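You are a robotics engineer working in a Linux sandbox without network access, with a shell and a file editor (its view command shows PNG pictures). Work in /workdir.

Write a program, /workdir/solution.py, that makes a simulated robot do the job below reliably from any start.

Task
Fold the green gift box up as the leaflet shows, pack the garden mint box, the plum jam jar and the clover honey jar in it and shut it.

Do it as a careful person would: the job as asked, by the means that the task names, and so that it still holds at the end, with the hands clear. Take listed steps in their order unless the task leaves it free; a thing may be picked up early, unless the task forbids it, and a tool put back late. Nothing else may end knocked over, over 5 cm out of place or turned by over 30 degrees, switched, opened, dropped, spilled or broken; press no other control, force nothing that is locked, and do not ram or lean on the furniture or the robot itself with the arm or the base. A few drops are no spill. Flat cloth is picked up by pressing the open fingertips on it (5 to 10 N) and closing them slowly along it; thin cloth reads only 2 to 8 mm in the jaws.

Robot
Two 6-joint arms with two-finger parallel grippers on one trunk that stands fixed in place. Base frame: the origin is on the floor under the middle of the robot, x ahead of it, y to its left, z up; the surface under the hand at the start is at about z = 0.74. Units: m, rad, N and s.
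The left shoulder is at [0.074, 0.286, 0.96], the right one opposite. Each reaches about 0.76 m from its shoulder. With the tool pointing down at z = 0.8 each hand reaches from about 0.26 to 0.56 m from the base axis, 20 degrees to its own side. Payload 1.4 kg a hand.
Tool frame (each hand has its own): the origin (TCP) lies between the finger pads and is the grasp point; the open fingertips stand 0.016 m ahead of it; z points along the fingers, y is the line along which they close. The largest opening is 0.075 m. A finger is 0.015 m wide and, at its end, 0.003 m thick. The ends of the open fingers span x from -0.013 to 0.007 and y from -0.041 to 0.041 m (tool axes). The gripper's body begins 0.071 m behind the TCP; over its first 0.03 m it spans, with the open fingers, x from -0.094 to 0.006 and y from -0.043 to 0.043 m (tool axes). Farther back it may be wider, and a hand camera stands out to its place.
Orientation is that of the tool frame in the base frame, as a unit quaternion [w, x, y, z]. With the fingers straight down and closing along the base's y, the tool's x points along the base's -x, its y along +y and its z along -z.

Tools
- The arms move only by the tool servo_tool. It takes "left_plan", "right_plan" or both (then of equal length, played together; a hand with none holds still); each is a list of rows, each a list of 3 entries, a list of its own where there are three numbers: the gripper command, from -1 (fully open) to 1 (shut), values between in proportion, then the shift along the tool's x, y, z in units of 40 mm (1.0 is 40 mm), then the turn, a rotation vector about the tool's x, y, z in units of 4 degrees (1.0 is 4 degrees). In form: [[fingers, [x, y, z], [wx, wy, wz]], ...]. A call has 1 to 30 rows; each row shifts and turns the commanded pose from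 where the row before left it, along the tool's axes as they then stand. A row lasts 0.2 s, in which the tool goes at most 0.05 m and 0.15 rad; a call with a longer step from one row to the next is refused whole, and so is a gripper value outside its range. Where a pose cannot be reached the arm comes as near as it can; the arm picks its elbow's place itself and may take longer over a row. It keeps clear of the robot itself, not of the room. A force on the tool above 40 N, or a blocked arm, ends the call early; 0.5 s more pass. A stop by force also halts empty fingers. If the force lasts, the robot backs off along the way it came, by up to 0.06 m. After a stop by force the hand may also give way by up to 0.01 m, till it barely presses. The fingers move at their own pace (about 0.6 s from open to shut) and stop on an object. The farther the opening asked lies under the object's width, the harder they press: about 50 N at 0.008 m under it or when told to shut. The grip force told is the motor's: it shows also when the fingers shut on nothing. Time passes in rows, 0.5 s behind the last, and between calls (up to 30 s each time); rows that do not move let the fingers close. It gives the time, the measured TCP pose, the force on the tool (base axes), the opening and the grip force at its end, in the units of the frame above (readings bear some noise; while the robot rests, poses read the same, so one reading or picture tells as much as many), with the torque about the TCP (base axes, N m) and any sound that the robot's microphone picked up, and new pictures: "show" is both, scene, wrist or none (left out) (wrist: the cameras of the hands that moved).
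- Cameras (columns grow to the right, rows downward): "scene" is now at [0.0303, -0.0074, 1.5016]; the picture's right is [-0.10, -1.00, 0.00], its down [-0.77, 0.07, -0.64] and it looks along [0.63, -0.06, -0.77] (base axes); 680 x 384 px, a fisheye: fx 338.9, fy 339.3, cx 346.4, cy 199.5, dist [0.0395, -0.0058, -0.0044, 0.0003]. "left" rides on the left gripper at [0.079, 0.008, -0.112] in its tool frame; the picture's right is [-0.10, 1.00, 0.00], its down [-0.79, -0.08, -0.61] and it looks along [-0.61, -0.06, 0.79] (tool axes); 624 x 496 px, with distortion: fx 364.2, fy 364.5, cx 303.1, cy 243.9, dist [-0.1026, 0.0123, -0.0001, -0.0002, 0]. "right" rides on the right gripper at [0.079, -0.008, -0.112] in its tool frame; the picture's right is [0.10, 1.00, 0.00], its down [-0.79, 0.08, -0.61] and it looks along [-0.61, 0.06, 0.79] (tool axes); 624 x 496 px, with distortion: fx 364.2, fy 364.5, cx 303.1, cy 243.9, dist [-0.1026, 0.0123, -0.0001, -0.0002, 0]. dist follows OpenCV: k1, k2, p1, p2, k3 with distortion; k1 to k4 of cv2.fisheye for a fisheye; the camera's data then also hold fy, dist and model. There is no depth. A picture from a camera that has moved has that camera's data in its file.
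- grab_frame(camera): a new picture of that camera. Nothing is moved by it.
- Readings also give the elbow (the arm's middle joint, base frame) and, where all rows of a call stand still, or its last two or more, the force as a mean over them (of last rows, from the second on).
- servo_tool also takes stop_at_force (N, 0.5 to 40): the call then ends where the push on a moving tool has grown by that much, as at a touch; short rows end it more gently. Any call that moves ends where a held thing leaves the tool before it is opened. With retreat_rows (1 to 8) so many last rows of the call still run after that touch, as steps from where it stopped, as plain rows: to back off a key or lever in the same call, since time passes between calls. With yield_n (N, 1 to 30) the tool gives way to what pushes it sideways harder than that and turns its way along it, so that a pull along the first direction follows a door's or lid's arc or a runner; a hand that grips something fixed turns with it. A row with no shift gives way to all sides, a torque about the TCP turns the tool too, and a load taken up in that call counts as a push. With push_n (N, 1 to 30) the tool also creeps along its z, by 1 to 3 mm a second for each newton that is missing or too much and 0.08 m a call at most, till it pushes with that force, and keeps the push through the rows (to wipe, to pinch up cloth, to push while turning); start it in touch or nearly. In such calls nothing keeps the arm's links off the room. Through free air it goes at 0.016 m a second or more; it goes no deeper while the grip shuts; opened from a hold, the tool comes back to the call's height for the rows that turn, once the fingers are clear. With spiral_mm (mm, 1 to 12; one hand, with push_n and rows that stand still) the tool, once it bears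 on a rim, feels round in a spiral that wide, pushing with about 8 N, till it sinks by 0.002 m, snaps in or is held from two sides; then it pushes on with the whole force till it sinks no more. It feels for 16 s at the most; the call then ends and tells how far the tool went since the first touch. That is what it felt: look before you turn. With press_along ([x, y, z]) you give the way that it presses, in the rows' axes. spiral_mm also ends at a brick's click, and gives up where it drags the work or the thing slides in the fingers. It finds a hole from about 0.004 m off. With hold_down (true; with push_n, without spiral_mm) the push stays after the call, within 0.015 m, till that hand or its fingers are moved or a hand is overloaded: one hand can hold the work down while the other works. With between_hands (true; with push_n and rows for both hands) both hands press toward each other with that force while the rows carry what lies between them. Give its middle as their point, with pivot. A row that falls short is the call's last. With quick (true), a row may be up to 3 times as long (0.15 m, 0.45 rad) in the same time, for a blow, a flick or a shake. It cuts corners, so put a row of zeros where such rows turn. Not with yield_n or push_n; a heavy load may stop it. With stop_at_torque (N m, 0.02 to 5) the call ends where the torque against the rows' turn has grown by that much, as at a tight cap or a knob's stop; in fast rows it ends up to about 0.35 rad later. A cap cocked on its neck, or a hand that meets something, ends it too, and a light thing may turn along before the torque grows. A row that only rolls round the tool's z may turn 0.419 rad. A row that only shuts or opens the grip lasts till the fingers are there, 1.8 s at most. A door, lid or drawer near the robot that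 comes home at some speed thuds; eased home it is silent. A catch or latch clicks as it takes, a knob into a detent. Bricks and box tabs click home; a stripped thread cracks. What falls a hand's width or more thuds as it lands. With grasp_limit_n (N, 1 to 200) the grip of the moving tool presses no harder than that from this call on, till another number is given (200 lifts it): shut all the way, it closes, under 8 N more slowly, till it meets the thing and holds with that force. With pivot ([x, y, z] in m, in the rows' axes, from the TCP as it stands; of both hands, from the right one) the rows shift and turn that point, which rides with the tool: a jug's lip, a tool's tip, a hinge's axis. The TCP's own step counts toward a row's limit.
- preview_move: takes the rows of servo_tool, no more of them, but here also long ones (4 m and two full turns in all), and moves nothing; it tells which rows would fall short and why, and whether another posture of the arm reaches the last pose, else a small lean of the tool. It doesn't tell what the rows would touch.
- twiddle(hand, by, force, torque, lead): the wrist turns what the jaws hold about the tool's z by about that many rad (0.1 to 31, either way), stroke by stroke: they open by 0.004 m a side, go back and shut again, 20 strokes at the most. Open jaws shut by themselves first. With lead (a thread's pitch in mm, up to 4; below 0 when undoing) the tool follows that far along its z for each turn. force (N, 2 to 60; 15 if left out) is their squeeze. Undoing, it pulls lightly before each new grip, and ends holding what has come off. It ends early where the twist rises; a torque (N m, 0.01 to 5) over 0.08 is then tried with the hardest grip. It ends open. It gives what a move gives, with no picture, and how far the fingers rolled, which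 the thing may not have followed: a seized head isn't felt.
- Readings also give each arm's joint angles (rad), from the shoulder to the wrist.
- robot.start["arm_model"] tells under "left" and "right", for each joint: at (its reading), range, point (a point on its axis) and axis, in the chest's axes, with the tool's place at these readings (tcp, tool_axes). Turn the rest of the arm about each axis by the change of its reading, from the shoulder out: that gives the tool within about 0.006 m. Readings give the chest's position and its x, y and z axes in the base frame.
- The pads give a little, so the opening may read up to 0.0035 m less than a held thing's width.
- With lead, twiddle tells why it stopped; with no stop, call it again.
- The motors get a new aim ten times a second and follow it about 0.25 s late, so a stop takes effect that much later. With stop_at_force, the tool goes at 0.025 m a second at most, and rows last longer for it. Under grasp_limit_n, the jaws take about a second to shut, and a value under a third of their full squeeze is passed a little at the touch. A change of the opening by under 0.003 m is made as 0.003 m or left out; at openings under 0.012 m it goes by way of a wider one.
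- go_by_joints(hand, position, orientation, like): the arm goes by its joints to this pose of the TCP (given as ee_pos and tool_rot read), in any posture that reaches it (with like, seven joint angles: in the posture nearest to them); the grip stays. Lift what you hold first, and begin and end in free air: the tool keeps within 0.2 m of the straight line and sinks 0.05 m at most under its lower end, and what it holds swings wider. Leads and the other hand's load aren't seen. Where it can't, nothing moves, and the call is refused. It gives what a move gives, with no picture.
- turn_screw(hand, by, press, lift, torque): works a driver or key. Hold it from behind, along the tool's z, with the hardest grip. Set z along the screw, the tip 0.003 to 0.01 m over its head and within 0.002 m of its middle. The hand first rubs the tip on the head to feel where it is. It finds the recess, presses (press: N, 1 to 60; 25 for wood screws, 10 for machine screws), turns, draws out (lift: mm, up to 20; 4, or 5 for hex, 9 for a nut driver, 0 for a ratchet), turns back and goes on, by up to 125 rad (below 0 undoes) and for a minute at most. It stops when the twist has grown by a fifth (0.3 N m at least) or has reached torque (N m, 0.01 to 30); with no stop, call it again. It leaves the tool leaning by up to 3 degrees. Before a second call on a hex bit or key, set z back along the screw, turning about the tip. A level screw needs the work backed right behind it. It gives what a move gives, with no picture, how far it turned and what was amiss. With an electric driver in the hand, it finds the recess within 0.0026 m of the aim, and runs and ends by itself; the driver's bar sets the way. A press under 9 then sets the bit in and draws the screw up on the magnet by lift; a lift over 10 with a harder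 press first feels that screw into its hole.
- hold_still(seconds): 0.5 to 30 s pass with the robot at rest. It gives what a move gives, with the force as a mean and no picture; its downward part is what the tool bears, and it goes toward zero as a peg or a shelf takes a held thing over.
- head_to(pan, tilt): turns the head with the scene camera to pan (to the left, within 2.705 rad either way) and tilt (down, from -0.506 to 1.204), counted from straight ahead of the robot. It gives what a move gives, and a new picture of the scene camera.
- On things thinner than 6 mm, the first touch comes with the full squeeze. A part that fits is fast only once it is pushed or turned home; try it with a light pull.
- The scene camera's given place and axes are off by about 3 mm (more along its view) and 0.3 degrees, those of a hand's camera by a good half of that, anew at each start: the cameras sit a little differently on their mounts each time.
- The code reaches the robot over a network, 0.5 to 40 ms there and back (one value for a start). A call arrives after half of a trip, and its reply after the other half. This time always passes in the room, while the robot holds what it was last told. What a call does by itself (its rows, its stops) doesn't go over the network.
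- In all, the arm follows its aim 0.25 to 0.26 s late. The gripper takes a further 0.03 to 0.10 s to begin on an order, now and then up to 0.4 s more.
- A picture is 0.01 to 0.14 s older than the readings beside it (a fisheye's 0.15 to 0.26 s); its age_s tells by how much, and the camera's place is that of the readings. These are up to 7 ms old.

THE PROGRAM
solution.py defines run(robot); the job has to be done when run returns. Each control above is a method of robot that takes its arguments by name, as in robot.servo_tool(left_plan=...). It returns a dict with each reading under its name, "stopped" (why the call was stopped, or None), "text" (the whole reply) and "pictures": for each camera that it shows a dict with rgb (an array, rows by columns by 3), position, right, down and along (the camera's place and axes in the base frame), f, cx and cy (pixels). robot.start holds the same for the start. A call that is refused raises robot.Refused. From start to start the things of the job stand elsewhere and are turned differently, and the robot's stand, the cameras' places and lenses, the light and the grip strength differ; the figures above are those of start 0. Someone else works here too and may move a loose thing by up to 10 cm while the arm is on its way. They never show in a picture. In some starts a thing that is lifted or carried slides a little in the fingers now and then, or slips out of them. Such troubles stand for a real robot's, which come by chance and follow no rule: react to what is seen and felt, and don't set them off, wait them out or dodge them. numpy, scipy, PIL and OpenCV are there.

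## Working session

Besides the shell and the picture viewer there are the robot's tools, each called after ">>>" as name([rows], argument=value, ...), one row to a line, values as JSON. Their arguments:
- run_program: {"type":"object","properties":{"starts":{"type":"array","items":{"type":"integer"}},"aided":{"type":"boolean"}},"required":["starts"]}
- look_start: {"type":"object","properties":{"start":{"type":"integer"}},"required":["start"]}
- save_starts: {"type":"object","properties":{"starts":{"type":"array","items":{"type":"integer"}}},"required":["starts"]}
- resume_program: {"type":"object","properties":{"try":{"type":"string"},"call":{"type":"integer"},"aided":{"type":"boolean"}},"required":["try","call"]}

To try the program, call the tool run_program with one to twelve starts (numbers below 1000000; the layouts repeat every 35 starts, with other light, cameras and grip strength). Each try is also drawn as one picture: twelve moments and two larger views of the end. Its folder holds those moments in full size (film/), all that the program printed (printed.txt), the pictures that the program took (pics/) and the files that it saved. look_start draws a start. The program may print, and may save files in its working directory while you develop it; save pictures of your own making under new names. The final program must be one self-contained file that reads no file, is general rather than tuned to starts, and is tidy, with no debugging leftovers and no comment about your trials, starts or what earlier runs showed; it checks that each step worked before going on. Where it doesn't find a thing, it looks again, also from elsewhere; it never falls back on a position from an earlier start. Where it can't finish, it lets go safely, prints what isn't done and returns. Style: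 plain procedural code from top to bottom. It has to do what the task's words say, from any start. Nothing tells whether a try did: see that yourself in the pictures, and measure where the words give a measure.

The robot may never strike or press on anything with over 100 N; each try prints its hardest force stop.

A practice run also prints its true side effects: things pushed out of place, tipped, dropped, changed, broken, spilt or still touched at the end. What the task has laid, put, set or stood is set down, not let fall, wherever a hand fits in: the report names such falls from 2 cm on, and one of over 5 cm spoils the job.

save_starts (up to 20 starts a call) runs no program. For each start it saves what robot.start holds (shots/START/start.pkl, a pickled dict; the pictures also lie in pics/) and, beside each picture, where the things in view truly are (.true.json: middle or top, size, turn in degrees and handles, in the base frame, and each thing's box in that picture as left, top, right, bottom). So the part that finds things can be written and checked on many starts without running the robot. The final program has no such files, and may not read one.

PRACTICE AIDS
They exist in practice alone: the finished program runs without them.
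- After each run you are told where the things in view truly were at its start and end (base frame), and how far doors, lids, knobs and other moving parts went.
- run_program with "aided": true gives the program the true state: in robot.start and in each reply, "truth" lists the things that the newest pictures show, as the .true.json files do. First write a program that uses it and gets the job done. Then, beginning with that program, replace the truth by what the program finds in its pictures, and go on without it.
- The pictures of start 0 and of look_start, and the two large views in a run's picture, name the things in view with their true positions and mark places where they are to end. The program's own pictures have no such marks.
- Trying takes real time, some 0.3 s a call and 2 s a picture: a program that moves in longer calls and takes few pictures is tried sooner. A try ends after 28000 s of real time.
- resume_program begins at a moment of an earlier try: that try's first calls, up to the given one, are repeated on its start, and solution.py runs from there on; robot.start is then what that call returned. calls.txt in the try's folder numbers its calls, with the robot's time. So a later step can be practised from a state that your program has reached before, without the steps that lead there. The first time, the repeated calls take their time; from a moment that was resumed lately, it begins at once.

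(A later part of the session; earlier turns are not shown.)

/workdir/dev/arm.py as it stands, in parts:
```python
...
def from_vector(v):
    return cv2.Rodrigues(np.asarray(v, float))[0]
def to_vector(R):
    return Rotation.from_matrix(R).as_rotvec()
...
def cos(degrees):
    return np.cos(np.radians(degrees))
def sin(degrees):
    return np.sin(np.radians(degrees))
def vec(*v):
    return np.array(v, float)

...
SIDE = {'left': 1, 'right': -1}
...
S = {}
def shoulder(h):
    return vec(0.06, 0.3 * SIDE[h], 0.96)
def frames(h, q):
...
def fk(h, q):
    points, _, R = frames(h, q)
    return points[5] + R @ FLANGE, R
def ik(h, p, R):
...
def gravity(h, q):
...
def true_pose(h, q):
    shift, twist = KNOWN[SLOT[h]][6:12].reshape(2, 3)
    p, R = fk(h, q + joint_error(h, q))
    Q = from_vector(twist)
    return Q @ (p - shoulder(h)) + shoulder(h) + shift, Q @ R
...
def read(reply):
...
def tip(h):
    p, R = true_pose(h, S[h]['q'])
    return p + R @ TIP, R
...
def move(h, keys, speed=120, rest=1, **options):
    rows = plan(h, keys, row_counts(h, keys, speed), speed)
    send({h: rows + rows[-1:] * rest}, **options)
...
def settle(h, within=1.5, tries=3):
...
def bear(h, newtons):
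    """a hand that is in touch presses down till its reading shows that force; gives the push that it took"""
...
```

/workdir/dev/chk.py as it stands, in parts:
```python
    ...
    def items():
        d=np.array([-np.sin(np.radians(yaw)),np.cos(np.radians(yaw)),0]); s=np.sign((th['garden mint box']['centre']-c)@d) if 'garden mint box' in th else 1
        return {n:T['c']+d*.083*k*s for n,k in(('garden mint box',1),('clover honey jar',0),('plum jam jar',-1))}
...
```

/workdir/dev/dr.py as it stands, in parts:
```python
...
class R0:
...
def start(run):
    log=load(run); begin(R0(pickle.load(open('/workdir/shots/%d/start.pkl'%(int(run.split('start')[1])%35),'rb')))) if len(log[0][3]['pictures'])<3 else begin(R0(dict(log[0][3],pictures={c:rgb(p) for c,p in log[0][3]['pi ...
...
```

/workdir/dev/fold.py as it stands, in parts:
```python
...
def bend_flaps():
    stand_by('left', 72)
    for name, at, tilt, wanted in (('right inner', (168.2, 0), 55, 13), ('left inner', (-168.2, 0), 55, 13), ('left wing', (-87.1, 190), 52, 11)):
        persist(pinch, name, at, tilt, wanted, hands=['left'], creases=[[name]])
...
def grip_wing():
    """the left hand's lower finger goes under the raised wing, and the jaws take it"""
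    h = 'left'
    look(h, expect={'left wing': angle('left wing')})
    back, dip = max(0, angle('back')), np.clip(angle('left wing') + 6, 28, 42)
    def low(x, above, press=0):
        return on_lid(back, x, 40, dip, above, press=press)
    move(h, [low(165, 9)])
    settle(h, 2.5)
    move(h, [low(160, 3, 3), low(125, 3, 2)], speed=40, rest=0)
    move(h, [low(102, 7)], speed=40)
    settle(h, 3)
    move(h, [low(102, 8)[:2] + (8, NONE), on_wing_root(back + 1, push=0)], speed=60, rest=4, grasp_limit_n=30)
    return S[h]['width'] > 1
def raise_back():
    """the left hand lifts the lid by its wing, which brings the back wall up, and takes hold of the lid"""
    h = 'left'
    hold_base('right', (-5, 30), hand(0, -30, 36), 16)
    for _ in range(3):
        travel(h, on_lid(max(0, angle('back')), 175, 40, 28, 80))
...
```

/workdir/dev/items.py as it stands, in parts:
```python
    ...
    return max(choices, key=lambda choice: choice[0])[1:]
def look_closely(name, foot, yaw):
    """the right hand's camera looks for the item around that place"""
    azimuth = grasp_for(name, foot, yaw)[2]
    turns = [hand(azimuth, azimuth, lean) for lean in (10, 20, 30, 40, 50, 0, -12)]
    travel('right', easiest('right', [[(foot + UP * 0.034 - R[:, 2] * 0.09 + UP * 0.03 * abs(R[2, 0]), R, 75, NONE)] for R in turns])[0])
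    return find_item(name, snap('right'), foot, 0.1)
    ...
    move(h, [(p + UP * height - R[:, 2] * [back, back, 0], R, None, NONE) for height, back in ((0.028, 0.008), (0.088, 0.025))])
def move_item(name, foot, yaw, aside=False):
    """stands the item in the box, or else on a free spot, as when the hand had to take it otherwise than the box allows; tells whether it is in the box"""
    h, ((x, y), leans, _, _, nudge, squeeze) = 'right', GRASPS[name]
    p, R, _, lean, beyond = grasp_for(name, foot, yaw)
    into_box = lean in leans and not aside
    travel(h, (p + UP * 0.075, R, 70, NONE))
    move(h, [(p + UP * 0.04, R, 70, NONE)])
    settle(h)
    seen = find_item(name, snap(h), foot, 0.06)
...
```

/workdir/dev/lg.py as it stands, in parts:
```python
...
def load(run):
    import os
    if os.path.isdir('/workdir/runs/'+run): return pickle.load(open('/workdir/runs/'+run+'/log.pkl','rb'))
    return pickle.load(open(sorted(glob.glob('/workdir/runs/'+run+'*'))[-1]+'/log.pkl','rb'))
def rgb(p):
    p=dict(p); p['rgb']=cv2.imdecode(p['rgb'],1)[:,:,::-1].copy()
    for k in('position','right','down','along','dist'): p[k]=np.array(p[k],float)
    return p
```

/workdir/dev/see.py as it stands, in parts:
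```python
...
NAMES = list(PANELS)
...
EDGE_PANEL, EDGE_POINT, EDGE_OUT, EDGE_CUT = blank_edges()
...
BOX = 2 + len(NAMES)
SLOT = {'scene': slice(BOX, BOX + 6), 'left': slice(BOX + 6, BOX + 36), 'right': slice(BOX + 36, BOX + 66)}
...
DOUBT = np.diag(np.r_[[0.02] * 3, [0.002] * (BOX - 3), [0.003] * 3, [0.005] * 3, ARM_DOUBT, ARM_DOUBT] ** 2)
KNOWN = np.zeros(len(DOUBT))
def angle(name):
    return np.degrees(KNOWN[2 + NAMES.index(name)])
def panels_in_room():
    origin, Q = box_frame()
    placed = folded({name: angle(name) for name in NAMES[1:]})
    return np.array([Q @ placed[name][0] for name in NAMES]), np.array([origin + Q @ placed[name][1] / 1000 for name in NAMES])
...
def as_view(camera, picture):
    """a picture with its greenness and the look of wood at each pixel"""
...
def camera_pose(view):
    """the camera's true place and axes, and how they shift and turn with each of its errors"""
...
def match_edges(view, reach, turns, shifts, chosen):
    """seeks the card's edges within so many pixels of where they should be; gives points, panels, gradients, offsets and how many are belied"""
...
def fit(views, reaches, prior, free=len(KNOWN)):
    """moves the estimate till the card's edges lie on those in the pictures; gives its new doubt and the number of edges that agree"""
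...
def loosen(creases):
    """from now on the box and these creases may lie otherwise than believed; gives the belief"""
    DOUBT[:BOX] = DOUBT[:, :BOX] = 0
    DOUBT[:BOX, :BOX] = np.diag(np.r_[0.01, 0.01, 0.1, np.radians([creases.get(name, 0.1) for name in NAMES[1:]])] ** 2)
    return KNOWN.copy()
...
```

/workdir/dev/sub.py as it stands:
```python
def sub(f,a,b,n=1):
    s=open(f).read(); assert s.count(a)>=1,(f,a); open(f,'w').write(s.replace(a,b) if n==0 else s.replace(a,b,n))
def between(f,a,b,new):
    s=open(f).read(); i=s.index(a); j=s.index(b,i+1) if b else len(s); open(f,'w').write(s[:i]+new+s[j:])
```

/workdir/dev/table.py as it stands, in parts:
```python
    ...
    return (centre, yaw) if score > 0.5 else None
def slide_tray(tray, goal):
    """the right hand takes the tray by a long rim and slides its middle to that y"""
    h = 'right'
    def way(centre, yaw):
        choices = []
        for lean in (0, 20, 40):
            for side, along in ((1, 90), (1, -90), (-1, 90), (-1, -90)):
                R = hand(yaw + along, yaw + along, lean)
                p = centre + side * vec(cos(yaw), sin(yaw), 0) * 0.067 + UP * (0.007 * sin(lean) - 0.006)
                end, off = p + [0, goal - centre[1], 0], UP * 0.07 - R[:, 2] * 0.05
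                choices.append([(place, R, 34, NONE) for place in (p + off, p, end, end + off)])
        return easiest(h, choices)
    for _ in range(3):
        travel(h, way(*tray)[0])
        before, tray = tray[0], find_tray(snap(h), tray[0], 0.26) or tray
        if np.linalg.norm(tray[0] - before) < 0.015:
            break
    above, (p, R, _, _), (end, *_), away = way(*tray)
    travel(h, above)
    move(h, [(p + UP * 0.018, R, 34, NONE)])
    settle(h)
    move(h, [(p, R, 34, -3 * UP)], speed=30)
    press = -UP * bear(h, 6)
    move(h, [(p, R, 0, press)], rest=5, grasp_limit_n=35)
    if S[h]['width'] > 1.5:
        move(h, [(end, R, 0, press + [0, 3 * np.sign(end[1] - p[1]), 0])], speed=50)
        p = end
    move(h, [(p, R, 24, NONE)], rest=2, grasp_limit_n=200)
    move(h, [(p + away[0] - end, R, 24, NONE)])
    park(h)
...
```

```bash
cd /workdir/dev && python3 - <<'E'
from sub import *
between('fold.py','    move(h, [low(165, 9)])',"    move(h, [low(102, 8)[:2]",'''    move(h, [low(165, 9)])
    settle(h, 2.5)
    level = -5
    if back < 8:
        move(h, [low(165, 3, 3)], speed=30)
        bear(h, 5)
        level = (tip(h)[0] - low(165, 0)[0])[2] * 1000 + 5
    move(h, [low(165, level)], speed=40)
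    settle(h, 2)
    move(h, [low(128, level), low(102, max(level, 7))], speed=40)
    settle(h, 3)
''')
sub('fold.py',"(-87.1, 190), 52, 11)","(-87.1, 190), 52, 14)")
sub('fold.py','''"""the left hand's lower finger goes under the raised wing, and the jaws take it"""''','''"""the left hand's lower finger feels for the table, goes just above it under the raised wing, and the jaws take that"""''')
E
grep -h '^cal' ../runs/088*/out.txt ../runs/091*/out.txt | awk 'NR%4==3||NR%4==0' | sed -E 's/ scene.*//; s/  */ /g' | head -30; cat dr.py lg.py tq.py
```

```text
cal l [10. 3. 1.] [ 1.1 -0. 0.9 1.9 3.6 0.1]
cal r [-5. 3. 0.] [-0.1 0.2 0.9 -1.7 -0.8 -3.3]
cal l [-5. 4. 1.] [ 0.4 -0.5 0.6 -1.9 0.7 -0.8]
cal r [5. 3. 1.] [ 0.1 0.1 0.2 0.8 -0.1 2.2]
cal l [-13. 4. 1.] [-0. -0.9 0.4 -3.9 -0.2 -0.6]
cal r [9. 4. 0.] [0.2 0.1 0.5 1.1 0.3 1.1]
cal l [-5. 11. 5.] [-0.2 0.8 0.6 -3.1 1.7 -3.9]
cal r [13. 6. -1.] [0.5 0.1 0.6 1.7 2.8 2.1]
cal l [-7. 1. 2.] [ 0.4 -0.4 0.6 -1.9 1.1 1.6]
cal r [11. 4. -2.] [ 0.9 -0.6 0.5 2.9 2.8 0.1]
cal l [11. 1. -1.] [-0.9 0.4 1. 0.9 -2.4 -1.9]
cal r [4. 3. 2.] [-0. -0.1 0.8 -0.8 -0.5 -2.6]
cal l [-11. 3. 3.] [ 0.5 -0.8 0.6 -3.1 1.5 -2. ]
cal r [-1. 5. 4.] [ 0.8 -0.2 0.9 -1.8 2. -0. ]
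cal l [-2. 2. -3.] [-0.1 -1. 1.1 -2.2 -1. -5. ]
cal r [ 8. -1. 3.] [0.1 0.8 0.3 0.8 0.2 1.4]
cal l [-2. 0. 4.] [-0.7 -0.6 1. -1.5 -2. 0.5]
cal r [-7. 2. 0.] [ 0. -0.2 0.4 -1.3 0.2 1.8]
cal l [12. -1. 0.] [0.2 0. 1.4 1.2 0.5 2.4]
cal r [ 3. 3. -1.] [-0.5 -0.1 0.1 -0.1 -1.8 -0.7]
cal l [ 7. -2. 3.] [-0.5 -0.1 1.1 0.4 -1.7 1.1]
cal r [ 1. 3. -1.] [ 0.1 -0.5 0.5 -1.1 0.3 -0.2]
cal l [-7. 3. 1.] [ 0.6 -1. 1.1 -3. 2.2 -1. ]
cal r [ 19. 2. -12.] [ 0.8 -0.6 -1.4 6.1 0.5 -0.3]
cal l [14. 2. 6.] [ 0. 1.4 1.6 1.1 0. -4.3]
cal r [7. 1. 7.] [ 0.8 0.2 0.4 -0.4 2.7 1.4]
cal l [22. 2. 3.] [0.7 0.5 1.1 3.5 0.7 1.2]
cal r [-8. 5. 2.] [-0. 0.3 -0.1 -2.8 -0.6 1.6]
# dr.py RUN n1 n2 ... : pictures of these calls with the model as it stood after the look
import sys,pickle
exec(''.join(open('/workdir/dev/'+f).read() for f in ('arm.py','vis.py','see.py','table.py')))
from lg import load,rgb
np.set_printoptions(suppress=True,linewidth=200,precision=3)
class R0:
    def __init__(s,st): s.start=st
def start(run):
    log=load(run); begin(R0(pickle.load(open('/workdir/shots/%d/start.pkl'%(int(run.split('start')[1])%35),'rb')))) if len(log[0][3]['pictures'])<3 else begin(R0(dict(log[0][3],pictures={c:rgb(p) for c,p in log[0][3]['pictures'].items()}))); return log
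def draw(view,reach=3,size=620):
    im=view['rgb'][:,:,::-1].copy(); turns,shifts=panels_in_room(); C,A,_=camera_pose(view)
    W=np.einsum('nij,nj->ni',turns[EDGE_PANEL],EDGE_POINT/1000)+shifts[EDGE_PANEL]; U=project(view,(W-C)@A)
    if view['camera']=='scene':
        lo,hi=U.min(0)-15,U.max(0)+15; k=min(size/(hi-lo)[0],size*.795/(hi-lo)[1]); o=(lo+hi)/2*k-[size/2,size*.4]
    else: k=size/624; o=np.zeros(2)
    im=cv2.warpAffine(im,np.array([[k,0,-o[0]],[0,k,-o[1]]]),(size,int(size*.795)),flags=cv2.INTER_CUBIC)
    pt=lambda u:tuple(int(v) for v in np.clip(np.rint(u*k-o),-999,9999))
    for u in U: cv2.circle(im,pt(u),1,(255,0,0),-1)
    P,_,g,of,_=match_edges(view,reach,turns,shifts,EDGE_PANEL>=0)
    if len(P):
      for u,e in zip(project(view,(P+g*(of/(g*g).sum(1))[:,None]-C)@A),of): cv2.circle(im,pt(u),1,(0,255,255) if abs(e)<1.2 else (0,0,255),-1)
    return im if view['camera']=='scene' else im[::-1,::-1].copy()
def sheet(ims,n=3):
    while len(ims)%n and len(ims)>n: ims.append(ims[0]*0)
    cv2.imwrite('t.jpg',np.vstack([np.hstack(ims[i:i+n]) for i in range(0,len(ims),n)]),[1,90])
if __name__=='__main__':
    import os
    ims=[]
    for a in sys.argv[1:]:
        if '_' in a: log=start(a); continue
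        n=int(a); nxt=next((e for e in log[n:] if e[1]!='grab_frame'),log[-1]); KNOWN[:]=nxt[3]['known']
        for c,p in log[n][3]['pictures'].items():
            v=as_view(c,rgb(p)); im=draw(v,size=int(os.environ.get('SZ',500))) if not os.environ.get('RAW') else (v['rgb'][::-1,::-1,::-1] if c!='scene' else cv2.resize(v['rgb'][40:334,130:500,::-1],(624,496),interpolation=cv2.INTER_CUBIC)).copy()
            cv2.putText(im,'%s %s'%(a,c),(4,16),0,0.55,(0,255,255),1); ims.append(im)
    sheet(ims,int(os.environ.get('N',3)))
import pickle,glob,cv2,numpy as np
def load(run):
    import os
    if os.path.isdir('/workdir/runs/'+run): return pickle.load(open('/workdir/runs/'+run+'/log.pkl','rb'))
    return pickle.load(open(sorted(glob.glob('/workdir/runs/'+run+'*'))[-1]+'/log.pkl','rb'))
def rgb(p):
    p=dict(p); p['rgb']=cv2.imdecode(p['rgb'],1)[:,:,::-1].copy()
    for k in('position','right','down','along','dist'): p[k]=np.array(p[k],float)
    return p
# helper: load library without robot, ideal calibration
import numpy as np
src=''.join(open('/workdir/dev/'+f).read() for f in ('arm.py','vis.py','see.py','table.py','fold.py','items.py','lid.py') if __import__('os').path.exists('/workdir/dev/'+f))
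exec(src); S.update(left={},right={},bent=set(),locked=set(),clicks=0)
np.set_printoptions(suppress=True,linewidth=200,precision=2)
def show(h,key,t=''):
    p,R=key[:2]; q,m=reading_for(h,p-R@TIP,R); print(t,'m %.2f'%m,np.degrees(q).round(),'hull x %.0f'%(np.min(p[0]+HULL@R[0])*1000),'tip',(p*1000).round())
import geo
def hull(h,key):
    geo.KNOWN[:]=KNOWN; p,R,w,_=key; return geo.place(local(p),box_frame()[1].T@R,w or 0,h)
def gaps(h,key,angles,o=None,lim=15): return geo.clear(hull(h,key),angles,o and hull(other(h),o),lim)
```

```bash
cd /workdir/dev && cat > c1.py <<'E'
# per-view camera poses, measured against the box as the head sees it -> cal/RUN.pkl
import sys,os
from dr import *
os.makedirs('cal',exist_ok=True)
def free_pose(v):
    turns,shifts=panels_in_room(); loose=np.diag(1/np.repeat((0.01,0.03),3)**2)
    for reach in (25,18,12,8,5,3,2,2):
        P,panel,g,offset,v['belied']=match_edges(v,reach,turns,shifts,EDGE_PANEL>=0)
        C=camera_pose(v)[0]; K=-np.c_[g,np.cross(P-C,g)]; w=0.5/(1+(offset/max(0.8,reach/3))**2)/max(1,reach/4)
        v['slip']+=np.linalg.solve(K.T*w@K+loose,K.T*w@offset-loose@v['slip'])
    return (np.abs(offset)<1.2).sum(),K.T*w@K
for run in sys.argv[1:]:
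    log=start(run); out=[]; scene=None
    final=log[-1][3]['known'][BOX:].copy()
    for i,(n,name,kw,d) in enumerate(log):
        if name!='grab_frame': continue
        c=kw['camera']; nxt=next((e for e in log[i:] if e[1]!='grab_frame'),log[-1])
        if c=='scene': scene=(d,nxt[3]['known'].copy()); box=None; continue
        if d['at'].split(':')[0] in ('look_closely','move_item','slide_tray'): continue
        if box is None:
            KNOWN[:]=scene[1]; KNOWN[BOX:]=final
            prior=loosen({k:1.5 for k in NAMES[1:] if abs(angle(k))>3}); DOUBT[BOX:,BOX:]=np.eye(len(KNOWN)-BOX)
            sv=as_view('scene',rgb(scene[0]['pictures']['scene'])); fit([sv],(4,3,2,2),prior,BOX); box=KNOWN.copy()
        KNOWN[:]=box; v=as_view(c,rgb(d['pictures'][c])); a,H=free_pose(v); C,A,_=camera_pose(v)
        out.append(dict(n=n,at=d['at'],h=c,q=v['q'],C=C,A=A,H=H,agree=a,belied=v['belied'],eye=S[c]['eye'],sa=sv['agree'],slip=v['slip'].copy(),box=box[:3],known=final))
    pickle.dump(out,open('cal/'+run+'.pkl','wb'))
E
nproc; time (ls ../runs | grep -E '^(088|091)' | xargs -P 4 -n 1 python3 c1.py); python3 - <<'E'
import pickle,numpy as np
np.set_printoptions(suppress=True,linewidth=200)
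for o in pickle.load(open('/workdir/dev/cal/091_start69.pkl','rb')):
    if o['h']=='left': print(o['n'],o['at'],o['sa'],o['agree'],o['belied'],np.degrees(o['q']).round().astype(int),(o['slip'][:3]*1000).round().astype(int),np.degrees(o['slip'][3:]).round(1))
E
```

```text
2
12 calibrate:8 207 153 23 [ -6  18  91  70   0 102] [0 3 1] [-0.3 -0.2  0.5]
14 calibrate:8 207 122 17 [-18  25 105  68   2 -64] [1 2 1] [-0.1 -0.1 -0. ]
16 calibrate:8 207 164 9 [16 16 99 65  6 74] [0 0 0] [-0.1  0.3  0.3]
18 calibrate:8 207 120 1 [-11  18 111  48   2 -74] [0 2 2] [-0.4  0.  -0.2]
20 calibrate:8 207 153 19 [  7   9 104  68   1 105] [ 1  0 -1] [-0.3 -0.1  0.2]
23 calibrate:8 207 153 19 [-33  14 106  67 -14 -99] [-1  1  1] [-0.1  0.  -0.2]
26 calibrate:8 207 145 11 [ 13   9 119  42   3  80] [0 0 0] [0.1 0.1 0.4]
78 drag_blank:24 136 95 6 [ 10  12 124  35   0   9] [1 0 1] [-0.2 -0.1  0.5]
105 drag_blank:24 119 73 13 [ -7  20 114  42  -1  -2] [ 1 -1  1] [-0.2 -0.   0.1]
128 drag_blank:24 122 72 11 [ -7  21 112  42  -1  -2] [ 1 -1  1] [-0.2 -0.1  0.1]
149 drag_blank:24 121 77 13 [ -7  22 113  41  -1  -2] [ 1 -1  1] [-0.2 -0.1 -0.1]
168 calibrate:8 195 77 6 [-13  28  96  49  -8  47] [0 0 1] [-0.   0.2  0.2]
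170 calibrate:8 195 129 7 [-32   2 124  37 -13  70] [ 2  0 -1] [-0.   0.1  0.2]
172 calibrate:8 195 123 6 [-27  32  90  54  -1 -66] [-1 -1 -1] [ 0.1 -0.4 -0.5]
174 calibrate:8 195 109 0 [  7   7 103  64  -5  91] [ 0 -1  1] [-0.1 -0.2  0.1]
176 calibrate:8 195 142 9 [-25  28  92  54  -6 -95] [0 1 1] [-0.1  0.2 -0.2]
178 calibrate:8 195 141 7 [-15  43  67  73  -6  55] [-2 -1  1] [-0.1 -0.2  0.1]
180 calibrate:8 195 138 18 [-10  27  97  44  -2 103] [ 0 -1 -1] [0.3 0.2 0.1]
182 calibrate:8 195 153 3 [ 8 23 85 68 -2 67] [1 0 0] [ 0.2 -0.2 -0.5]
184 calibrate:8 195 135 14 [-39  30  84  65  -5 -24] [-2  2  0] [-0.1  0.2 -0.8]
186 calibrate:8 195 106 0 [-16  30  93  70  27 -50] [-1  2 -1] [-0.3 -0.2 -0.3]
221 pinch:14 95 62 2 [-48  58  52  67  -2 -49] [-3  2  0] [-0.1  0.2 -0.4]
236 pinch:14 93 62 4 [-46  55  55  65   0 -49] [ 0  3 -3] [ 0.1  0.3 -0.1]
239 pinch:14 192 75 1 [ 10  24 112  39   2   8] [ 0 -1  0] [-0.   0.2  0.1]
253 pinch:14 189 59 4 [  9  22 111  41  -1   7] [ 1 -1 -2] [ 0.1 -0.4 -0. ]
256 pinch:14 190 52 0 [-3 45 76 37  1 -6] [0 2 2] [-0.2  0.4 -0. ]
270 pinch:14 194 43 0 [-3 44 74 40 -2 -6] [-1 -1 -2] [0.  0.1 0.2]
273 pinch:14 92 78 4 [-33  64  42  70  -3 -37] [-14   1  -1] [-0.4  0.2 -0.9]
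281 persist:18 193 153 2 [ 14   9 114  49  14  74] [-2  0  0] [-0.1  0.1  0.4]
284 pinch:14 95 76 5 [-34  64  42  71  -2 -36] [-14   1  -2] [-0.4  0.3 -1.1]
292 persist:18 196 151 3 [ 15   9 114  49  14  75] [-1  1 -1] [-0.2 -0.   0.3]
295 pinch:14 93 76 6 [-33  62  46  69  -2 -36] [-13   2  -1] [-0.4  0.3 -1.1]
real	0m33.979s
user	1m3.665s
sys	0m2.285s
```

```bash
cd /workdir/dev && cat > c2.py <<'E'
import sys,glob,pickle
from dr import *
from scipy.optimize import least_squares
G={'mount':[0.002]*3+[0.003]*3,'shift':[0.007]*3,'twist':[0.01]*3,'off':[0.035]*6,'sag':[0.001,0.002,0.002,0.006,0.01,0.005],'play':[0.001,0.001,0.001,0.002,0.003,0.005],
   'toolrot':[0.04]*3,'baserot':[0.04]*3,'rotoff':[0.035]*6,'gain':[0.02]*6,'tshift':[0.004]*3,'links':[0.004]*4,'sine':[0.02]*12}
def model(h,q,eye,P):
    z=lambda k,n:P.get(k,np.zeros(n)); g=gravity(h,q)
    dq=z('off',6)+z('sag',6)*g+z('play',6)*np.tanh(g/0.1)+z('gain',6)*(q-vec(0,.5,1.6,1,0,0))+z('sine',12)[:6]*np.sin(q)+z('sine',12)[6:]*np.cos(q)
    p,R=fk(h,q+dq)
    if 'links' in P:
        pts,_,_=frames(h,q+dq); d=np.diff(pts[:5],axis=0); p=p+P['links']@(d/np.linalg.norm(d,axis=1)[:,None])
    if 'rotoff' in P: R=fk(h,q+dq+P['rotoff'])[1]
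    Q=from_vector(z('twist',3)); p=Q@(p-shoulder(h))+shoulder(h)+z('shift',3); R=from_vector(z('baserot',3))@Q@R@from_vector(z('toolrot',3)); p=p+R@z('tshift',3)
    C,A=p+R@eye[0],R@eye[1]; m=z('mount',6)
    return C+A@m[:3],A@from_vector(m[3:]),p,R
def unpack(x,groups):
    P={};i=0
    for k in groups: n=len(G[k]); P[k]=x[i:i+n]*G[k]; i+=n
    return P
def err(o,P):
    C,A,p,R=model(o['h'],o['q'],o['eye'],P); w=to_vector(o['A']@A.T); return np.r_[o['C']-C,w],p-C
def prep(obs):
    for o in obs:
        s=(0.0007,0.0025) if 'calib' in o['at'] else (0.0015,0.003)
        cov=np.linalg.inv(o['H']+np.diag(1/np.repeat((0.01,0.03),3)**2))+np.diag(np.repeat(s,3)**2); o['L']=np.linalg.inv(np.linalg.cholesky(cov))
def solve(obs,groups):
    def res(x):
        P=unpack(x,groups); r=[]
        for o in obs:
            e=o['L']@err(o,P)[0]; r.append(e/(1+e@e/40)**.25)
        return np.r_[np.concatenate(r),x]
    s=least_squares(res,np.zeros(sum(len(G[k]) for k in groups)),method='lm',max_nfev=400); return unpack(s.x,groups),2*s.cost
def data(pat):
    for f in sorted(glob.glob('cal/'+pat+'*.pkl')):
        obs=pickle.load(open(f,'rb'))
        for h in SIDE:
            sel=[o for o in obs if o['h']==h and o['agree']>35 and o['agree']>3*o['belied']]; prep(sel); yield f[4:-4],h,sel
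B=['mount','shift','twist','off','sag','play']
if __name__=='__main__':
  for name,h,obs in data(sys.argv[1]):
    print(name,h[0],len(obs),*['%s %.0f'%('+'.join(x) or 'now',solve(obs,B+x)[1]) for x in ([],['toolrot'],['baserot'],['rotoff'],['gain'],['links'],['sine'])],flush=True)
E
(python3 c2.py 091_start6 > /tmp/a.txt & python3 c2.py 091_start4[167] > /tmp/b.txt; wait); cat /tmp/a.txt /tmp/b.txt
```

```text
091_start60 l 45 now 275 toolrot 272 baserot 266 rotoff 265 gain 265 links 265 sine 259
091_start60 r 48 now 611 toolrot 610 baserot 604 rotoff 601 gain 558 links 576 sine 548
091_start67 l 41 now 385 toolrot 381 baserot 375 rotoff 374 gain 304 links 378 sine 283
091_start67 r 38 now 427 toolrot 424 baserot 414 rotoff 417 gain 379 links 425 sine 368
091_start69 l 32 now 340 toolrot 340 baserot 328 rotoff 323 gain 284 links 323 sine 269
091_start69 r 21 now 164 toolrot 164 baserot 162 rotoff 158 gain 122 links 153 sine 119
091_start41 l 40 now 253 toolrot 248 baserot 247 rotoff 247 gain 231 links 248 sine 222
091_start41 r 44 now 475 toolrot 473 baserot 472 rotoff 473 gain 452 links 466 sine 442
091_start46 l 44 now 186 toolrot 182 baserot 176 rotoff 175 gain 175 links 176 sine 170
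091_start46 r 33 now 153 toolrot 151 baserot 151 rotoff 150 gain 142 links 150 sine 140
091_start47 l 42 now 214 toolrot 212 baserot 201 rotoff 200 gain 200 links 209 sine 194
091_start47 r 42 now 276 toolrot 274 baserot 271 rotoff 272 gain 270 links 274 sine 260
```

```bash
cd /workdir/dev && W=130 ./lk 091_start69 215 300 '^L|^Try'; python3 - <<'E'
from c2 import *
for name,h,obs in data('091_start69'):
  if h=='left':
    for x in ([],['sine'],['gain']):
        P,c=solve(obs,B+x); print(x,c,{k:(np.degrees(v) if k in('off','sine') else v*1000).round(1) for k,v in P.items() if k in('off','shift','sine','gain','play')})
        print([(o['n'],(err(o,P)[0][:3]*1000).round().astype(int).tolist()) for o in obs if o['n']>200])
    print([(o['n'],(o['box']*[1000,1000,57.3]).round(1).tolist(),gravity(h,o['q'])[3:].round(2).tolist()) for o in obs if o['n'] in(221,236,270,273,281,284)])
E
SZ=560 N=2 python3 dr.py 091_start69 220 221 272 273
```

```text
L #216 calibrate:13 373 153 -89 err 1 6 0 207/1 | 
L #221 pinch:14 374 152 -88 err 2 5 1 101/0,61/3 ri 0(-0) | 
L #236 pinch:14 374 154 -89 err 1 4 0 93/0,62/4 ri 21(22) | ri=22
L #239 pinch:14 374 156 -89 err 1 6 0 200/0,80/1 li 1(-0) | ri=22
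L #253 pinch:14 372 155 -88 err 0 5 0 201/0,65/3 li 26(25) | ri=22 li=25
L #256 pinch:14 373 154 -88 err 1 4 0 202/0,55/0 lw 1(0) | ri=22 li=25
L #270 pinch:14 373 157 -87 err 1 6 0 203/1,47/0 lw 20(18) | ri=22 li=25 lw=18
L #273 pinch:14 373 157 -87 err 1 6 0 None rbe 0(0) | ri=22 li=25 lw=18
Trying again, as the box is not seen as expected
L #281 persist:18 373 157 -87 err 1 6 0 201/1,163/0 rbe 0(0) | ri=22 li=25 lw=18
L #284 pinch:14 373 157 -87 err 1 6 0 None rbe 0(0) | ri=22 li=25 lw=18
Trying again, as the box is not seen as expected
L #292 persist:18 373 156 -87 err 1 5 0 204/1,162/1 rbe -0(0) | ri=22 li=25 lw=18
L #295 pinch:14 373 156 -87 err 1 5 0 None rbe -0(0) | ri=22 li=25 lw=18
[] 339.955642135746 {'shift': array([20.8,  4. ,  1.1]), 'off': array([0.4, 0.4, 0.3, 4. , 0.8, 0.9]), 'play': array([0., 0., 0., 2., 3., 3.])}
[(221, [-1, 2, 1]), (236, [2, 2, -2]), (239, [-1, -1, 0]), (253, [0, -1, -2]), (256, [1, 3, 2]), (270, [-1, 0, -1]), (273, [-12, 2, 0]), (281, [-2, -1, 0]), (284, [-12, 2, -1]), (292, [-2, 0, -1]), (295, [-11, 3, 0])]
['sine'] 269.2720287030566 {'shift': array([21.8,  3.5,  1.3]), 'off': array([0.1, 0.5, 2.2, 2.4, 0.3, 1. ]), 'play': array([0. , 0. , 0. , 0.6, 1.1, 0.9]), 'sine': array([ 0.3, -0.3, -1.3,  0.8, -0.5, -0.2,  0.5,  0. ,  0.8,  1.6,  0.6,  0.1])}
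[(221, [1, 1, 0]), (236, [4, 2, -2]), (239, [-1, -1, 0]), (253, [-1, -2, -2]), (256, [1, 2, 1]), (270, [0, -1, -2]), (273, [-11, 1, 0]), (281, [-2, -1, 0]), (284, [-11, 1, -1]), (292, [-2, 0, -1]), (295, [-10, 2, 0])]
['gain'] 283.7204177469355 {'shift': array([22.6,  3.6,  1.4]), 'off': array([0.5, 0.9, 1.1, 3.9, 0.8, 1. ]), 'play': array([0. , 0. , 0. , 1. , 1.3, 1.4]), 'gain': array([  7.2,   5.4, -12.4, -15.9, -10.2,  -2.1])}
[(221, [0, 1, 0]), (236, [3, 2, -2]), (239, [-1, -1, -1]), (253, [-1, -1, -2]), (256, [1, 2, 1]), (270, [0, 0, -2]), (273, [-12, 1, -1]), (281, [-2, -1, 0]), (284, [-12, 1, -1]), (292, [-2, 0, -1]), (295, [-11, 2, -1])]
[(221, [372.9, 152.7, -88.7], [0.05, -0.0, 0.0]), (236, [373.9, 155.9, -88.8], [0.12, -0.02, 0.0]), (270, [373.1, 156.3, -86.7], [0.47, 0.01, 0.0]), (273, [373.4, 156.5, -86.8], [0.06, 0.01, 0.0]), (281, [373.1, 156.2, -86.7], [0.19, -0.09, -0.0]), (284, [373.4, 156.6, -86.8], [0.06, 0.01, 0.0])]
```

View /workdir/dev/t.jpg

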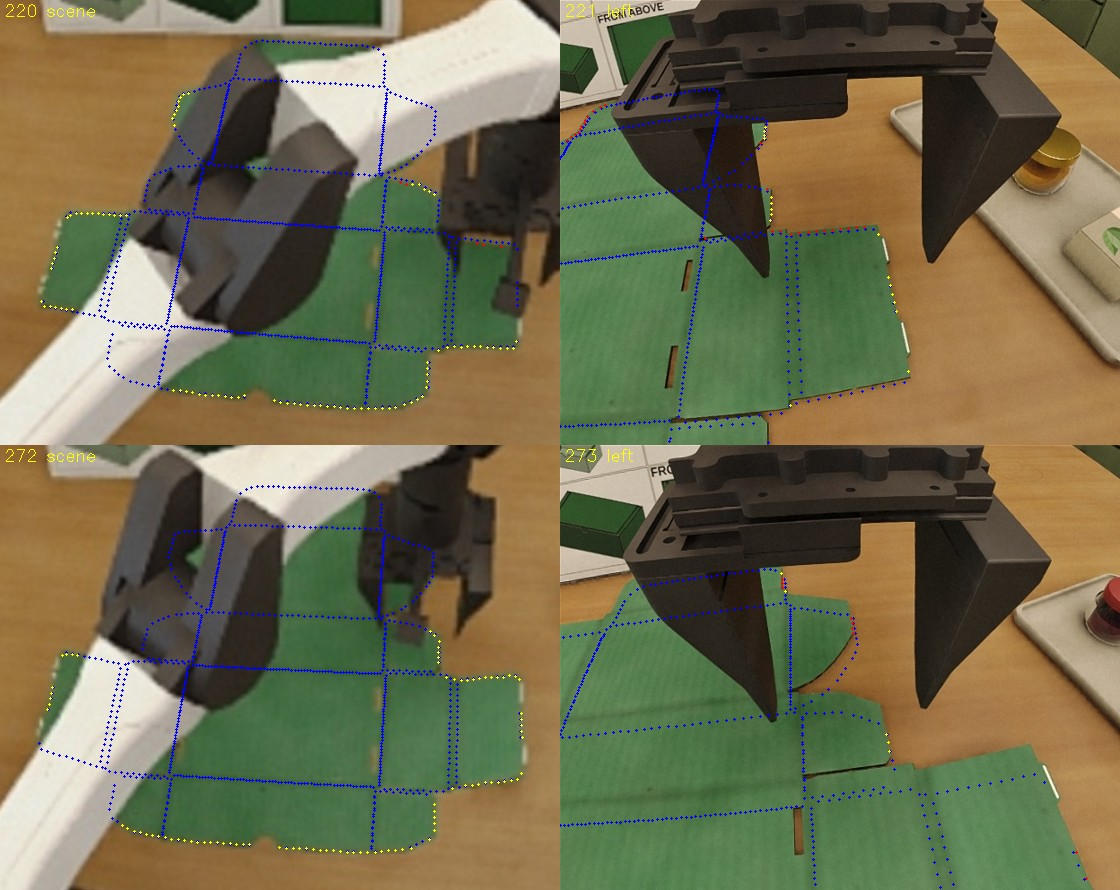

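```bash
cd /workdir/dev && python3 - <<'E'
import pickle,glob,numpy as np
np.set_printoptions(suppress=True,linewidth=200)
for f in sorted(glob.glob('cal/*.pkl')):
  O=pickle.load(open(f,'rb')); k=O[0]['known']
  for h,e in (('left',k[6:36]),('right',k[36:])):
    s=[(int(np.degrees(o['q'][2])),int(o['slip'][0]*1000+.5),int(o['slip'][2]*1000+.5)) for o in O if o['h']==h and np.degrees(o['q'][2])<62 and o['agree']>30]
    if s: print(f[4:-4],h[0],'shift %.0f'%(e[6]*1000),sorted(s))
E
python3 - <<'E'
from c2 import *
for name,h,obs in list(data('091_start69'))+list(data('091_start60'))+list(data('091_start41')):
    obs=[o for o in obs if np.degrees(o['q'][2])>50]
    print(name,h[0],*['%s %.0f'%('+'.join(x),solve(obs,['mount','shift','play']+x)[1]) for x in (['off'],['rotoff'],['toolrot','baserot'],['off','rotoff'])],flush=True)
E
```

```text
088_start15 l shift 10 [(47, 0, 0), (52, -2, 0), (53, 0, 0), (55, -1, -1), (55, 0, 0), (61, 0, 1)]
088_start15 r shift -5 [(43, 0, 0), (43, 1, 0), (48, -1, 1), (49, 0, 0), (52, 0, 0), (53, 0, 1), (55, 0, 0), (56, 0, 0), (57, 0, -1), (60, 0, 0)]
088_start17 l shift -5 [(38, -1, 0), (41, -2, 1), (43, 0, 0), (43, 0, 0), (45, 0, 0)]
088_start17 r shift 5 [(37, 0, 0), (39, 0, 1), (41, 0, 0), (46, 0, 1), (49, 1, 0), (50, 0, 0), (57, 0, -1), (57, 1, 0), (61, 0, 0)]
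088_start22 l shift -13 [(46, 0, 0), (49, -1, 1), (51, 0, -1), (52, 0, 0), (52, 0, 0)]
088_start22 r shift 9 [(35, 0, 0), (36, 2, 1), (40, 0, 0), (42, 0, 0), (49, 0, 1), (52, 1, 0), (54, 0, 1), (54, 1, 0), (57, 0, 0)]
088_start26 l shift -5 [(40, 0, 1), (41, -1, 0), (45, -1, 0), (45, 0, 0), (47, 0, 0), (57, 0, 0)]
088_start26 r shift 13 [(34, -1, 0), (38, -2, -1), (45, -1, 0), (48, 0, 0), (51, 3, 2), (52, -1, 0), (56, 2, 2), (57, 2, 2), (60, -2, -1), (61, 3, 0)]
088_start5 l shift -8 [(41, 0, 1), (47, 0, 0), (49, -1, 0), (51, 0, 0), (52, 0, 0)]
088_start5 r shift 11 [(38, -2, 0), (52, 0, -1), (55, 2, 0), (57, 0, 1), (59, 0, 1), (61, 2, 0)]
088_start7 l shift 11 [(51, -1, 0), (54, 0, 0), (54, 0, 0), (61, 0, 1)]
088_start7 r shift 4 [(36, 0, 0), (36, 0, 0), (36, 0, 1), (45, 1, -1), (51, 0, 1), (51, 1, 0), (52, 0, 0), (55, 0, 1), (56, 0, -1), (57, 1, 0), (59, 0, 0)]
091_start39 l shift -11 [(43, 0, 1), (44, -1, 1), (47, 0, 0), (48, 0, 1), (49, 0, 1), (61, 0, 0)]
091_start39 r shift -1 [(46, 0, 1), (50, 0, 0), (51, 0, 0), (53, 0, 0), (53, 1, 0), (56, 0, 0), (57, 1, 0)]
091_start41 l shift -2 [(37, -3, 1), (39, -2, 0), (40, -1, 0), (54, -2, 1), (58, 0, 0)]
091_start41 r shift 8 [(41, -1, 1), (42, 1, 0), (51, 0, -1), (54, 0, 0), (57, 2, 1), (60, 0, 1)]
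091_start44 l shift -2 [(40, 0, 1), (47, 0, 0), (48, -2, 0), (51, 0, 0), (52, 0, 0)]
091_start44 r shift -7 [(39, 0, 0), (41, 0, 0), (41, 1, 0), (49, 0, 0), (49, 3, 1), (53, 0, 0), (54, 1, 1), (55, 1, 0), (60, 0, 0)]
091_start46 l shift 12 [(42, -3, 1), (43, -2, 0), (45, -2, 0), (51, 0, 1), (52, 0, 0), (54, 0, 0), (54, 0, 1)]
091_start46 r shift 3 [(31, 0, 0), (32, 1, 0), (39, 2, -1), (39, 2, -1), (43, 0, 0), (47, -1, 0), (57, 0, 0), (59, -1, 0), (59, 1, 0)]
091_start47 l shift 7 [(39, -1, 0), (41, 0, -1), (42, 0, -1), (49, 0, -1), (50, 0, 0), (54, 1, 0), (59, 0, 0)]
091_start47 r shift 1 [(33, 0, 0), (39, 0, 0), (42, 0, 0), (47, 0, 0), (54, 0, 1), (57, 0, 0), (59, 1, 0), (59, 1, 0), (60, 0, 0), (61, 0, 0)]
091_start60 l shift -7 [(45, -2, 1), (48, -4, 1), (48, -1, 0), (50, -2, 0), (51, -3, 0), (53, -2, 0), (54, -1, 0), (54, 0, 0)]
091_start60 r shift 19 [(36, -5, 1), (38, -4, 1), (40, -3, 1), (59, 2, 2), (60, 1, 0), (61, 1, 0)]
091_start67 l shift 14 [(42, -1, 0), (45, 0, -1), (47, 0, -1), (60, 1, 0)]
091_start67 r shift 7 [(28, 0, 0), (37, 0, 0), (39, 0, 0), (41, 0, 1), (41, 2, 0), (45, 0, 1), (58, 0, 0), (59, 0, 0), (61, 0, 0)]
091_start69 l shift 21 [(41, -13, -1), (42, -13, 0), (45, -12, 0), (51, -2, 0), (54, 0, -2)]
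091_start69 r shift -8 [(33, 1, 0), (39, -1, 0), (42, 0, 0), (42, 0, 1), (42, 2, 0), (44, 0, 0), (46, 0, 0), (55, 0, 0), (56, 0, 0), (61, 0, 0)]
091_start69 l off 233 rotoff 919 toolrot+baserot 1288 off+rotoff 216
091_start69 r off 112 rotoff 141 toolrot+baserot 156 off+rotoff 103
091_start60 l off 382 rotoff 530 toolrot+baserot 848 off+rotoff 336
091_start60 r off 553 rotoff 1022 toolrot+baserot 1139 off+rotoff 536
091_start41 l off 294 rotoff 344 toolrot+baserot 412 off+rotoff 276
091_start41 r off 570 rotoff 674 toolrot+baserot 628 off+rotoff 563
```

```bash
cd /workdir/dev && python3 - <<'E'
from dr import *
log=start('091_start69')
for n in (219,221,234,236,271,272,273,282,284,293,295):
    d=log[n][3]; s=''
    if 'left_joint angles' in d:
        read(d); s=(np.degrees(S['left']['q']).round(1),((fk('left',S['left']['q'])[0]-d['left_ee_pos'])*1000).round(1),d['left_wrist_force'],d['time_s'])
    if 'left' in d['pictures']:
        v=as_view('left',rgb(d['pictures']['left'])); s=(s,np.degrees(v['q']).round(1),v['age_s'])
    print(n,log[n][1],s)
print(log[271][3]['text'][-500:])
E
grep -vE '^$' ../runs/091_start69/calls.txt | sed -n '271,275p' | cut -c1-200; ls ../runs/091_start69 ../runs/091_start69/film
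```

```text
219 servo_tool (array([-48.2,  58.6,  51.8,  67. ,  -2.2, -49. ]), array([-0.4,  0.4, -0.4]), [-3.6, 2.5, 0.2], 252.2)
221 grab_frame ('', array([-48.2,  58.5,  51.9,  66.8,  -2.2, -49.1]), 0.087)
234 servo_tool (array([-46.5,  54.9,  54.4,  64.8,  -0.1, -48.6]), array([-0.4, -0.3,  0.3]), [-0.3, -0.2, -1.3], 273.9)
236 grab_frame ('', array([-46.5,  54.8,  54.6,  64.6,  -0.1, -48.6]), 0.097)
271 servo_tool (array([-33.3,  63.9,  42. ,  70.7,  -2.5, -36.4]), array([-0.1,  0.4, -0.6]), [-3.0, 2.1, -0.4], 324.9)
272 grab_frame 
273 grab_frame ('', array([-33.4,  63.7,  42.3,  70.5,  -2.6, -36.5]), 0.081)
282 servo_tool (array([-33.6,  64. ,  41.3,  71.3,  -2.4, -36. ]), array([-0.1,  0.1,  0.1]), [-5.4, 2.4, 0.3], 335.9)
284 grab_frame ('', array([-33.6,  63.8,  41.6,  71.1,  -2.5, -36.1]), 0.088)
293 servo_tool (array([-33.4,  62.4,  45.6,  68.8,  -2.3, -35.8]), array([-0.6, -0.4, -0.6]), [-4.6, 2.2, -1.0], 347.0)
295 grab_frame ('', array([-33.4,  62.3,  45.7,  68.6,  -2.4, -35.9]), 0.082)
e_pos: [0.332, -0.4696, 0.9722]
right_tool_rot: [0.103, 0.21, 0.972, -0.025]
right_wrist_force: [1.3, -0.5, -0.1]
right_torque: [-0.01, 0.0, 0.02]
right_width: 0.0749
right_gripper_force: 0.1
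right_joint angles: [-0.552, 0.155, 0.0, 1.674, 1.101, 1.55, -0.126]
right_elbow: [0.1118, -0.332, 1.2209]
left joints allow a turn about the tool's z of: [2.793, -1.396]
chest position: [-0.0002, -0.0005, 0.9601]
chest axes: [[1.0, 0.0, 0.0], [0.0, 1.0, 0.0], [0.0, 0.0, 1.0]]
head pan, tilt: [0.098, 0.998]
271 324.9 s servo_tool
272 325.0 s grab_frame
273 325.0 s grab_frame
274 325.3 s preview_move
275 326.2 s servo_tool
../runs/091_start69:
calls.txt
film
film.png
log.pkl
marks.pkl
out.txt
pics
printed.txt
solution.py

../runs/091_start69/film:
00_0s.png
01_40s.png
02_63s.png
03_85s.png
04_130s.png
05_177s.png
06_213s.png
07_245s.png
08_277s.png
09_316s.png
10_333s.png
11_347s.png
```

```bash
cd /workdir/dev && cat > c3.py <<'E'
from dr import *
for run,h in (a.split(':') for a in sys.argv[1:]):
  O=[o for o in pickle.load(open('cal/'+run+'.pkl','rb')) if o['h']==h and o['agree']>40]
  O.sort(key=lambda o:o['q'][2]); print(run,h)
  for o in O[:9]+O[12::8]:
    KNOWN[BOX:]=o['known']; m=KNOWN[SLOT[h]][:6]
    A=o['A']@from_vector(m[3:]).T; C=o['C']-A@m[:3]; R=A@o['eye'][1].T; p=C-R@o['eye'][0]
    q,_=ik(h,p,R); p0,R0=fk(h,o['q']); pm,Rm=true_pose(h,o['q']); qm,mm=ik(h,pm,Rm)
    print(o['n'],np.degrees(o['q']).round().astype(int),'dq',np.degrees(q-o['q']).round(1),'dp',((p-p0)*1000).round().astype(int),'rot',np.degrees(to_vector(R@R0.T)).round(1),'model dq3 %.0f'%np.degrees(qm-o['q'])[2],'slip',(o['slip'][:3]*1000).round().astype(int))
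E
python3 c3.py 091_start69:left 091_start60:right | sed -E 's/  */ /g'
```

```text
091_start69 left
284 [-34 64 42 71 -2 -36] dq [ 1.2 2.7 -3.8 6.1 0.8 2.8] dp [-9 18 -4] rot [ 2.2 4.8 -1.6] model dq3 -28 slip [-14 1 -2]
273 [-33 64 42 70 -3 -37] dq [ 1.3 2.8 -3.9 6.2 0.7 2.7] dp [-8 18 -3] rot [ 2.3 4.7 -1.4] model dq3 -26 slip [-14 1 -1]
295 [-33 62 46 69 -2 -36] dq [ 1.4 2.9 -4.1 6.4 0.8 3. ] dp [-8 19 -3] rot [ 2.2 4.8 -1.6] model dq3 -17 slip [-13 2 -1]
221 [-48 58 52 67 -2 -49] dq [ 2.5 4.2 -6.6 7.7 0.3 3.4] dp [ 7 24 -3] rot [ 3.8 3.9 -0.9] model dq3 -9 slip [-3 2 0]
236 [-46 55 55 65 0 -49] dq [ 2.8 4.8 -7. 7.8 0.3 3.3] dp [ 9 25 -7] rot [ 3.9 4. -0.5] model dq3 -8 slip [ 0 3 -3]
178 [-15 43 67 73 -6 55] dq [ 1.3 5.1 -8.5 7.9 0.6 1.7] dp [1 9 1] rot [ 0.5 4.8 -0.3] model dq3 -9 slip [-2 -1 1]
270 [-3 44 74 40 -2 -6] dq [ 1. 5.1 -8. 8.2 0.6 1.4] dp [-3 8 -8] rot [ 0.1 5.4 -0.5] model dq3 -9 slip [-1 -1 -2]
256 [-3 45 76 37 1 -6] dq [ 1.3 5.2 -9.1 9.5 0.9 1.7] dp [-3 10 -5] rot [-0.1 5.6 -0.6] model dq3 -8 slip [0 2 2]
184 [-39 30 84 65 -5 -24] dq [ 2.5 3.3 -4.2 5.9 0.3 3.7] dp [ 4 19 0] rot [ 2.9 4.5 -1.2] model dq3 -5 slip [-2 2 0]
176 [-25 28 92 54 -6 -95] dq [ 2.3 4. -5.5 6.6 0.6 3. ] dp [ 1 15 -4] rot [ 1.8 5.1 -0.7] model dq3 -5 slip [0 1 1]
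23 [-33 14 106 67 -14 -99] dq [ 3. 3.1 -3.4 4.5 0. 3.7] dp [ 3 16 0] rot [ 2.1 4.7 -0.5] model dq3 -4 slip [-1 1 1]
292 [ 15 9 114 49 14 75] dq [ 0.3 3.9 -4.1 5. 0.8 0.4] dp [-2 -1 -4] rot [-1.9 4.4 -0.2] model dq3 -4 slip [-1 1 -1]
091_start60 right
220 [ 36 58 37 75 -11 -107] dq [ 0.7 6.8 -12.4 10.4 1.7 -1.1] dp [-8 -4 -7] rot [-4.2 2.5 1.6] model dq3 -23 slip [-6 4 1]
207 [ 32 57 38 72 -24 108] dq [ 0.8 12.8 -24.5 16.6 1.4 -1.1] dp [-6 1 -9] rot [-3.8 2.9 1.6] model dq3 -25 slip [-5 5 1]
226 [ 37 56 40 68 -12 -60] dq [ 0.1 6.1 -10.9 9.8 1.4 -1.3] dp [-5 -8 -6] rot [-4.2 2.7 1.1] model dq3 -17 slip [-4 -1 1]
214 [ 62 54 59 74 40 -40] dq [-1.3 3.6 -5.6 5.4 1.8 -2.1] dp [12 -8 3] rot [-5. 0.9 0.5] model dq3 -5 slip [ 2 -2 2]
216 [43 45 61 66 -7 59] dq [-0.1 5.5 -8.7 8. 1.8 -1.5] dp [ 2 -7 -7] rot [-4.6 2.1 1.2] model dq3 -7 slip [ 1 3 -1]
211 [56 47 61 52 5 3] dq [-0.8 3.9 -5.5 6.4 1.1 -2.2] dp [ 5 -14 -8] rot [-5.1 1.3 1. ] model dq3 -5 slip [1 0 0]
224 [ 35 48 62 69 -13 -55] dq [-0.4 4.9 -8.4 7.8 2. -1.5] dp [ 5 -9 1] rot [-3.9 2.1 1.1] model dq3 -8 slip [ 2 -2 1]
36 [ 18 37 66 76 -15 -9] dq [ 0.6 4.8 -8.1 7.2 1.4 -0.5] dp [ 0 -1 3] rot [-2.5 3.1 1.1] model dq3 -7 slip [1 1 1]
42 [ 45 37 71 62 18 -53] dq [-0.5 4. -6.1 6.5 1.4 -1.7] dp [ 4 -8 -1] rot [-4.6 2.4 0.8] model dq3 -5 slip [2 0 1]
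514 [ 51 46 74 24 -19 -55] dq [-1.6 4.1 -6.1 8.3 0.4 -3.3] dp [ 10 -17 -17] rot [-5.4 1.7 0.8] model dq3 -6 slip [ 7 -6 0]
1029 [ 22 27 84 37 -52 -57] dq [ 0.6 4.9 -6.5 6.5 1.3 -1.7] dp [ 4 4 -14] rot [-2.9 2.7 1. ] model dq3 -6 slip [ 4 3 -4]
98 [44 35 91 26 -1 2] dq [-0.6 2.9 -4. 5.9 1.1 -2. ] dp [ 2 -11 -9] rot [-4.6 2.2 0.7] model dq3 -5 slip [-2 -2 1]
559 [ 21 32 106 0 -28 19] dq [ 0.5 2.1 -3.4 5.8 2.4 -1.5] dp [ -1 -3 -12] rot [-3.9 2.6 -0. ] model dq3 -6 slip [-7 -2 0]
976 [ 33 19 118 -4 -23 -22] dq [-2.4 5. -6.3 8. -2.3 -4.1] dp [ 12 -10 -17] rot [-3.3 3.7 1.9] model dq3 -5 slip [10 -8 -2]
```

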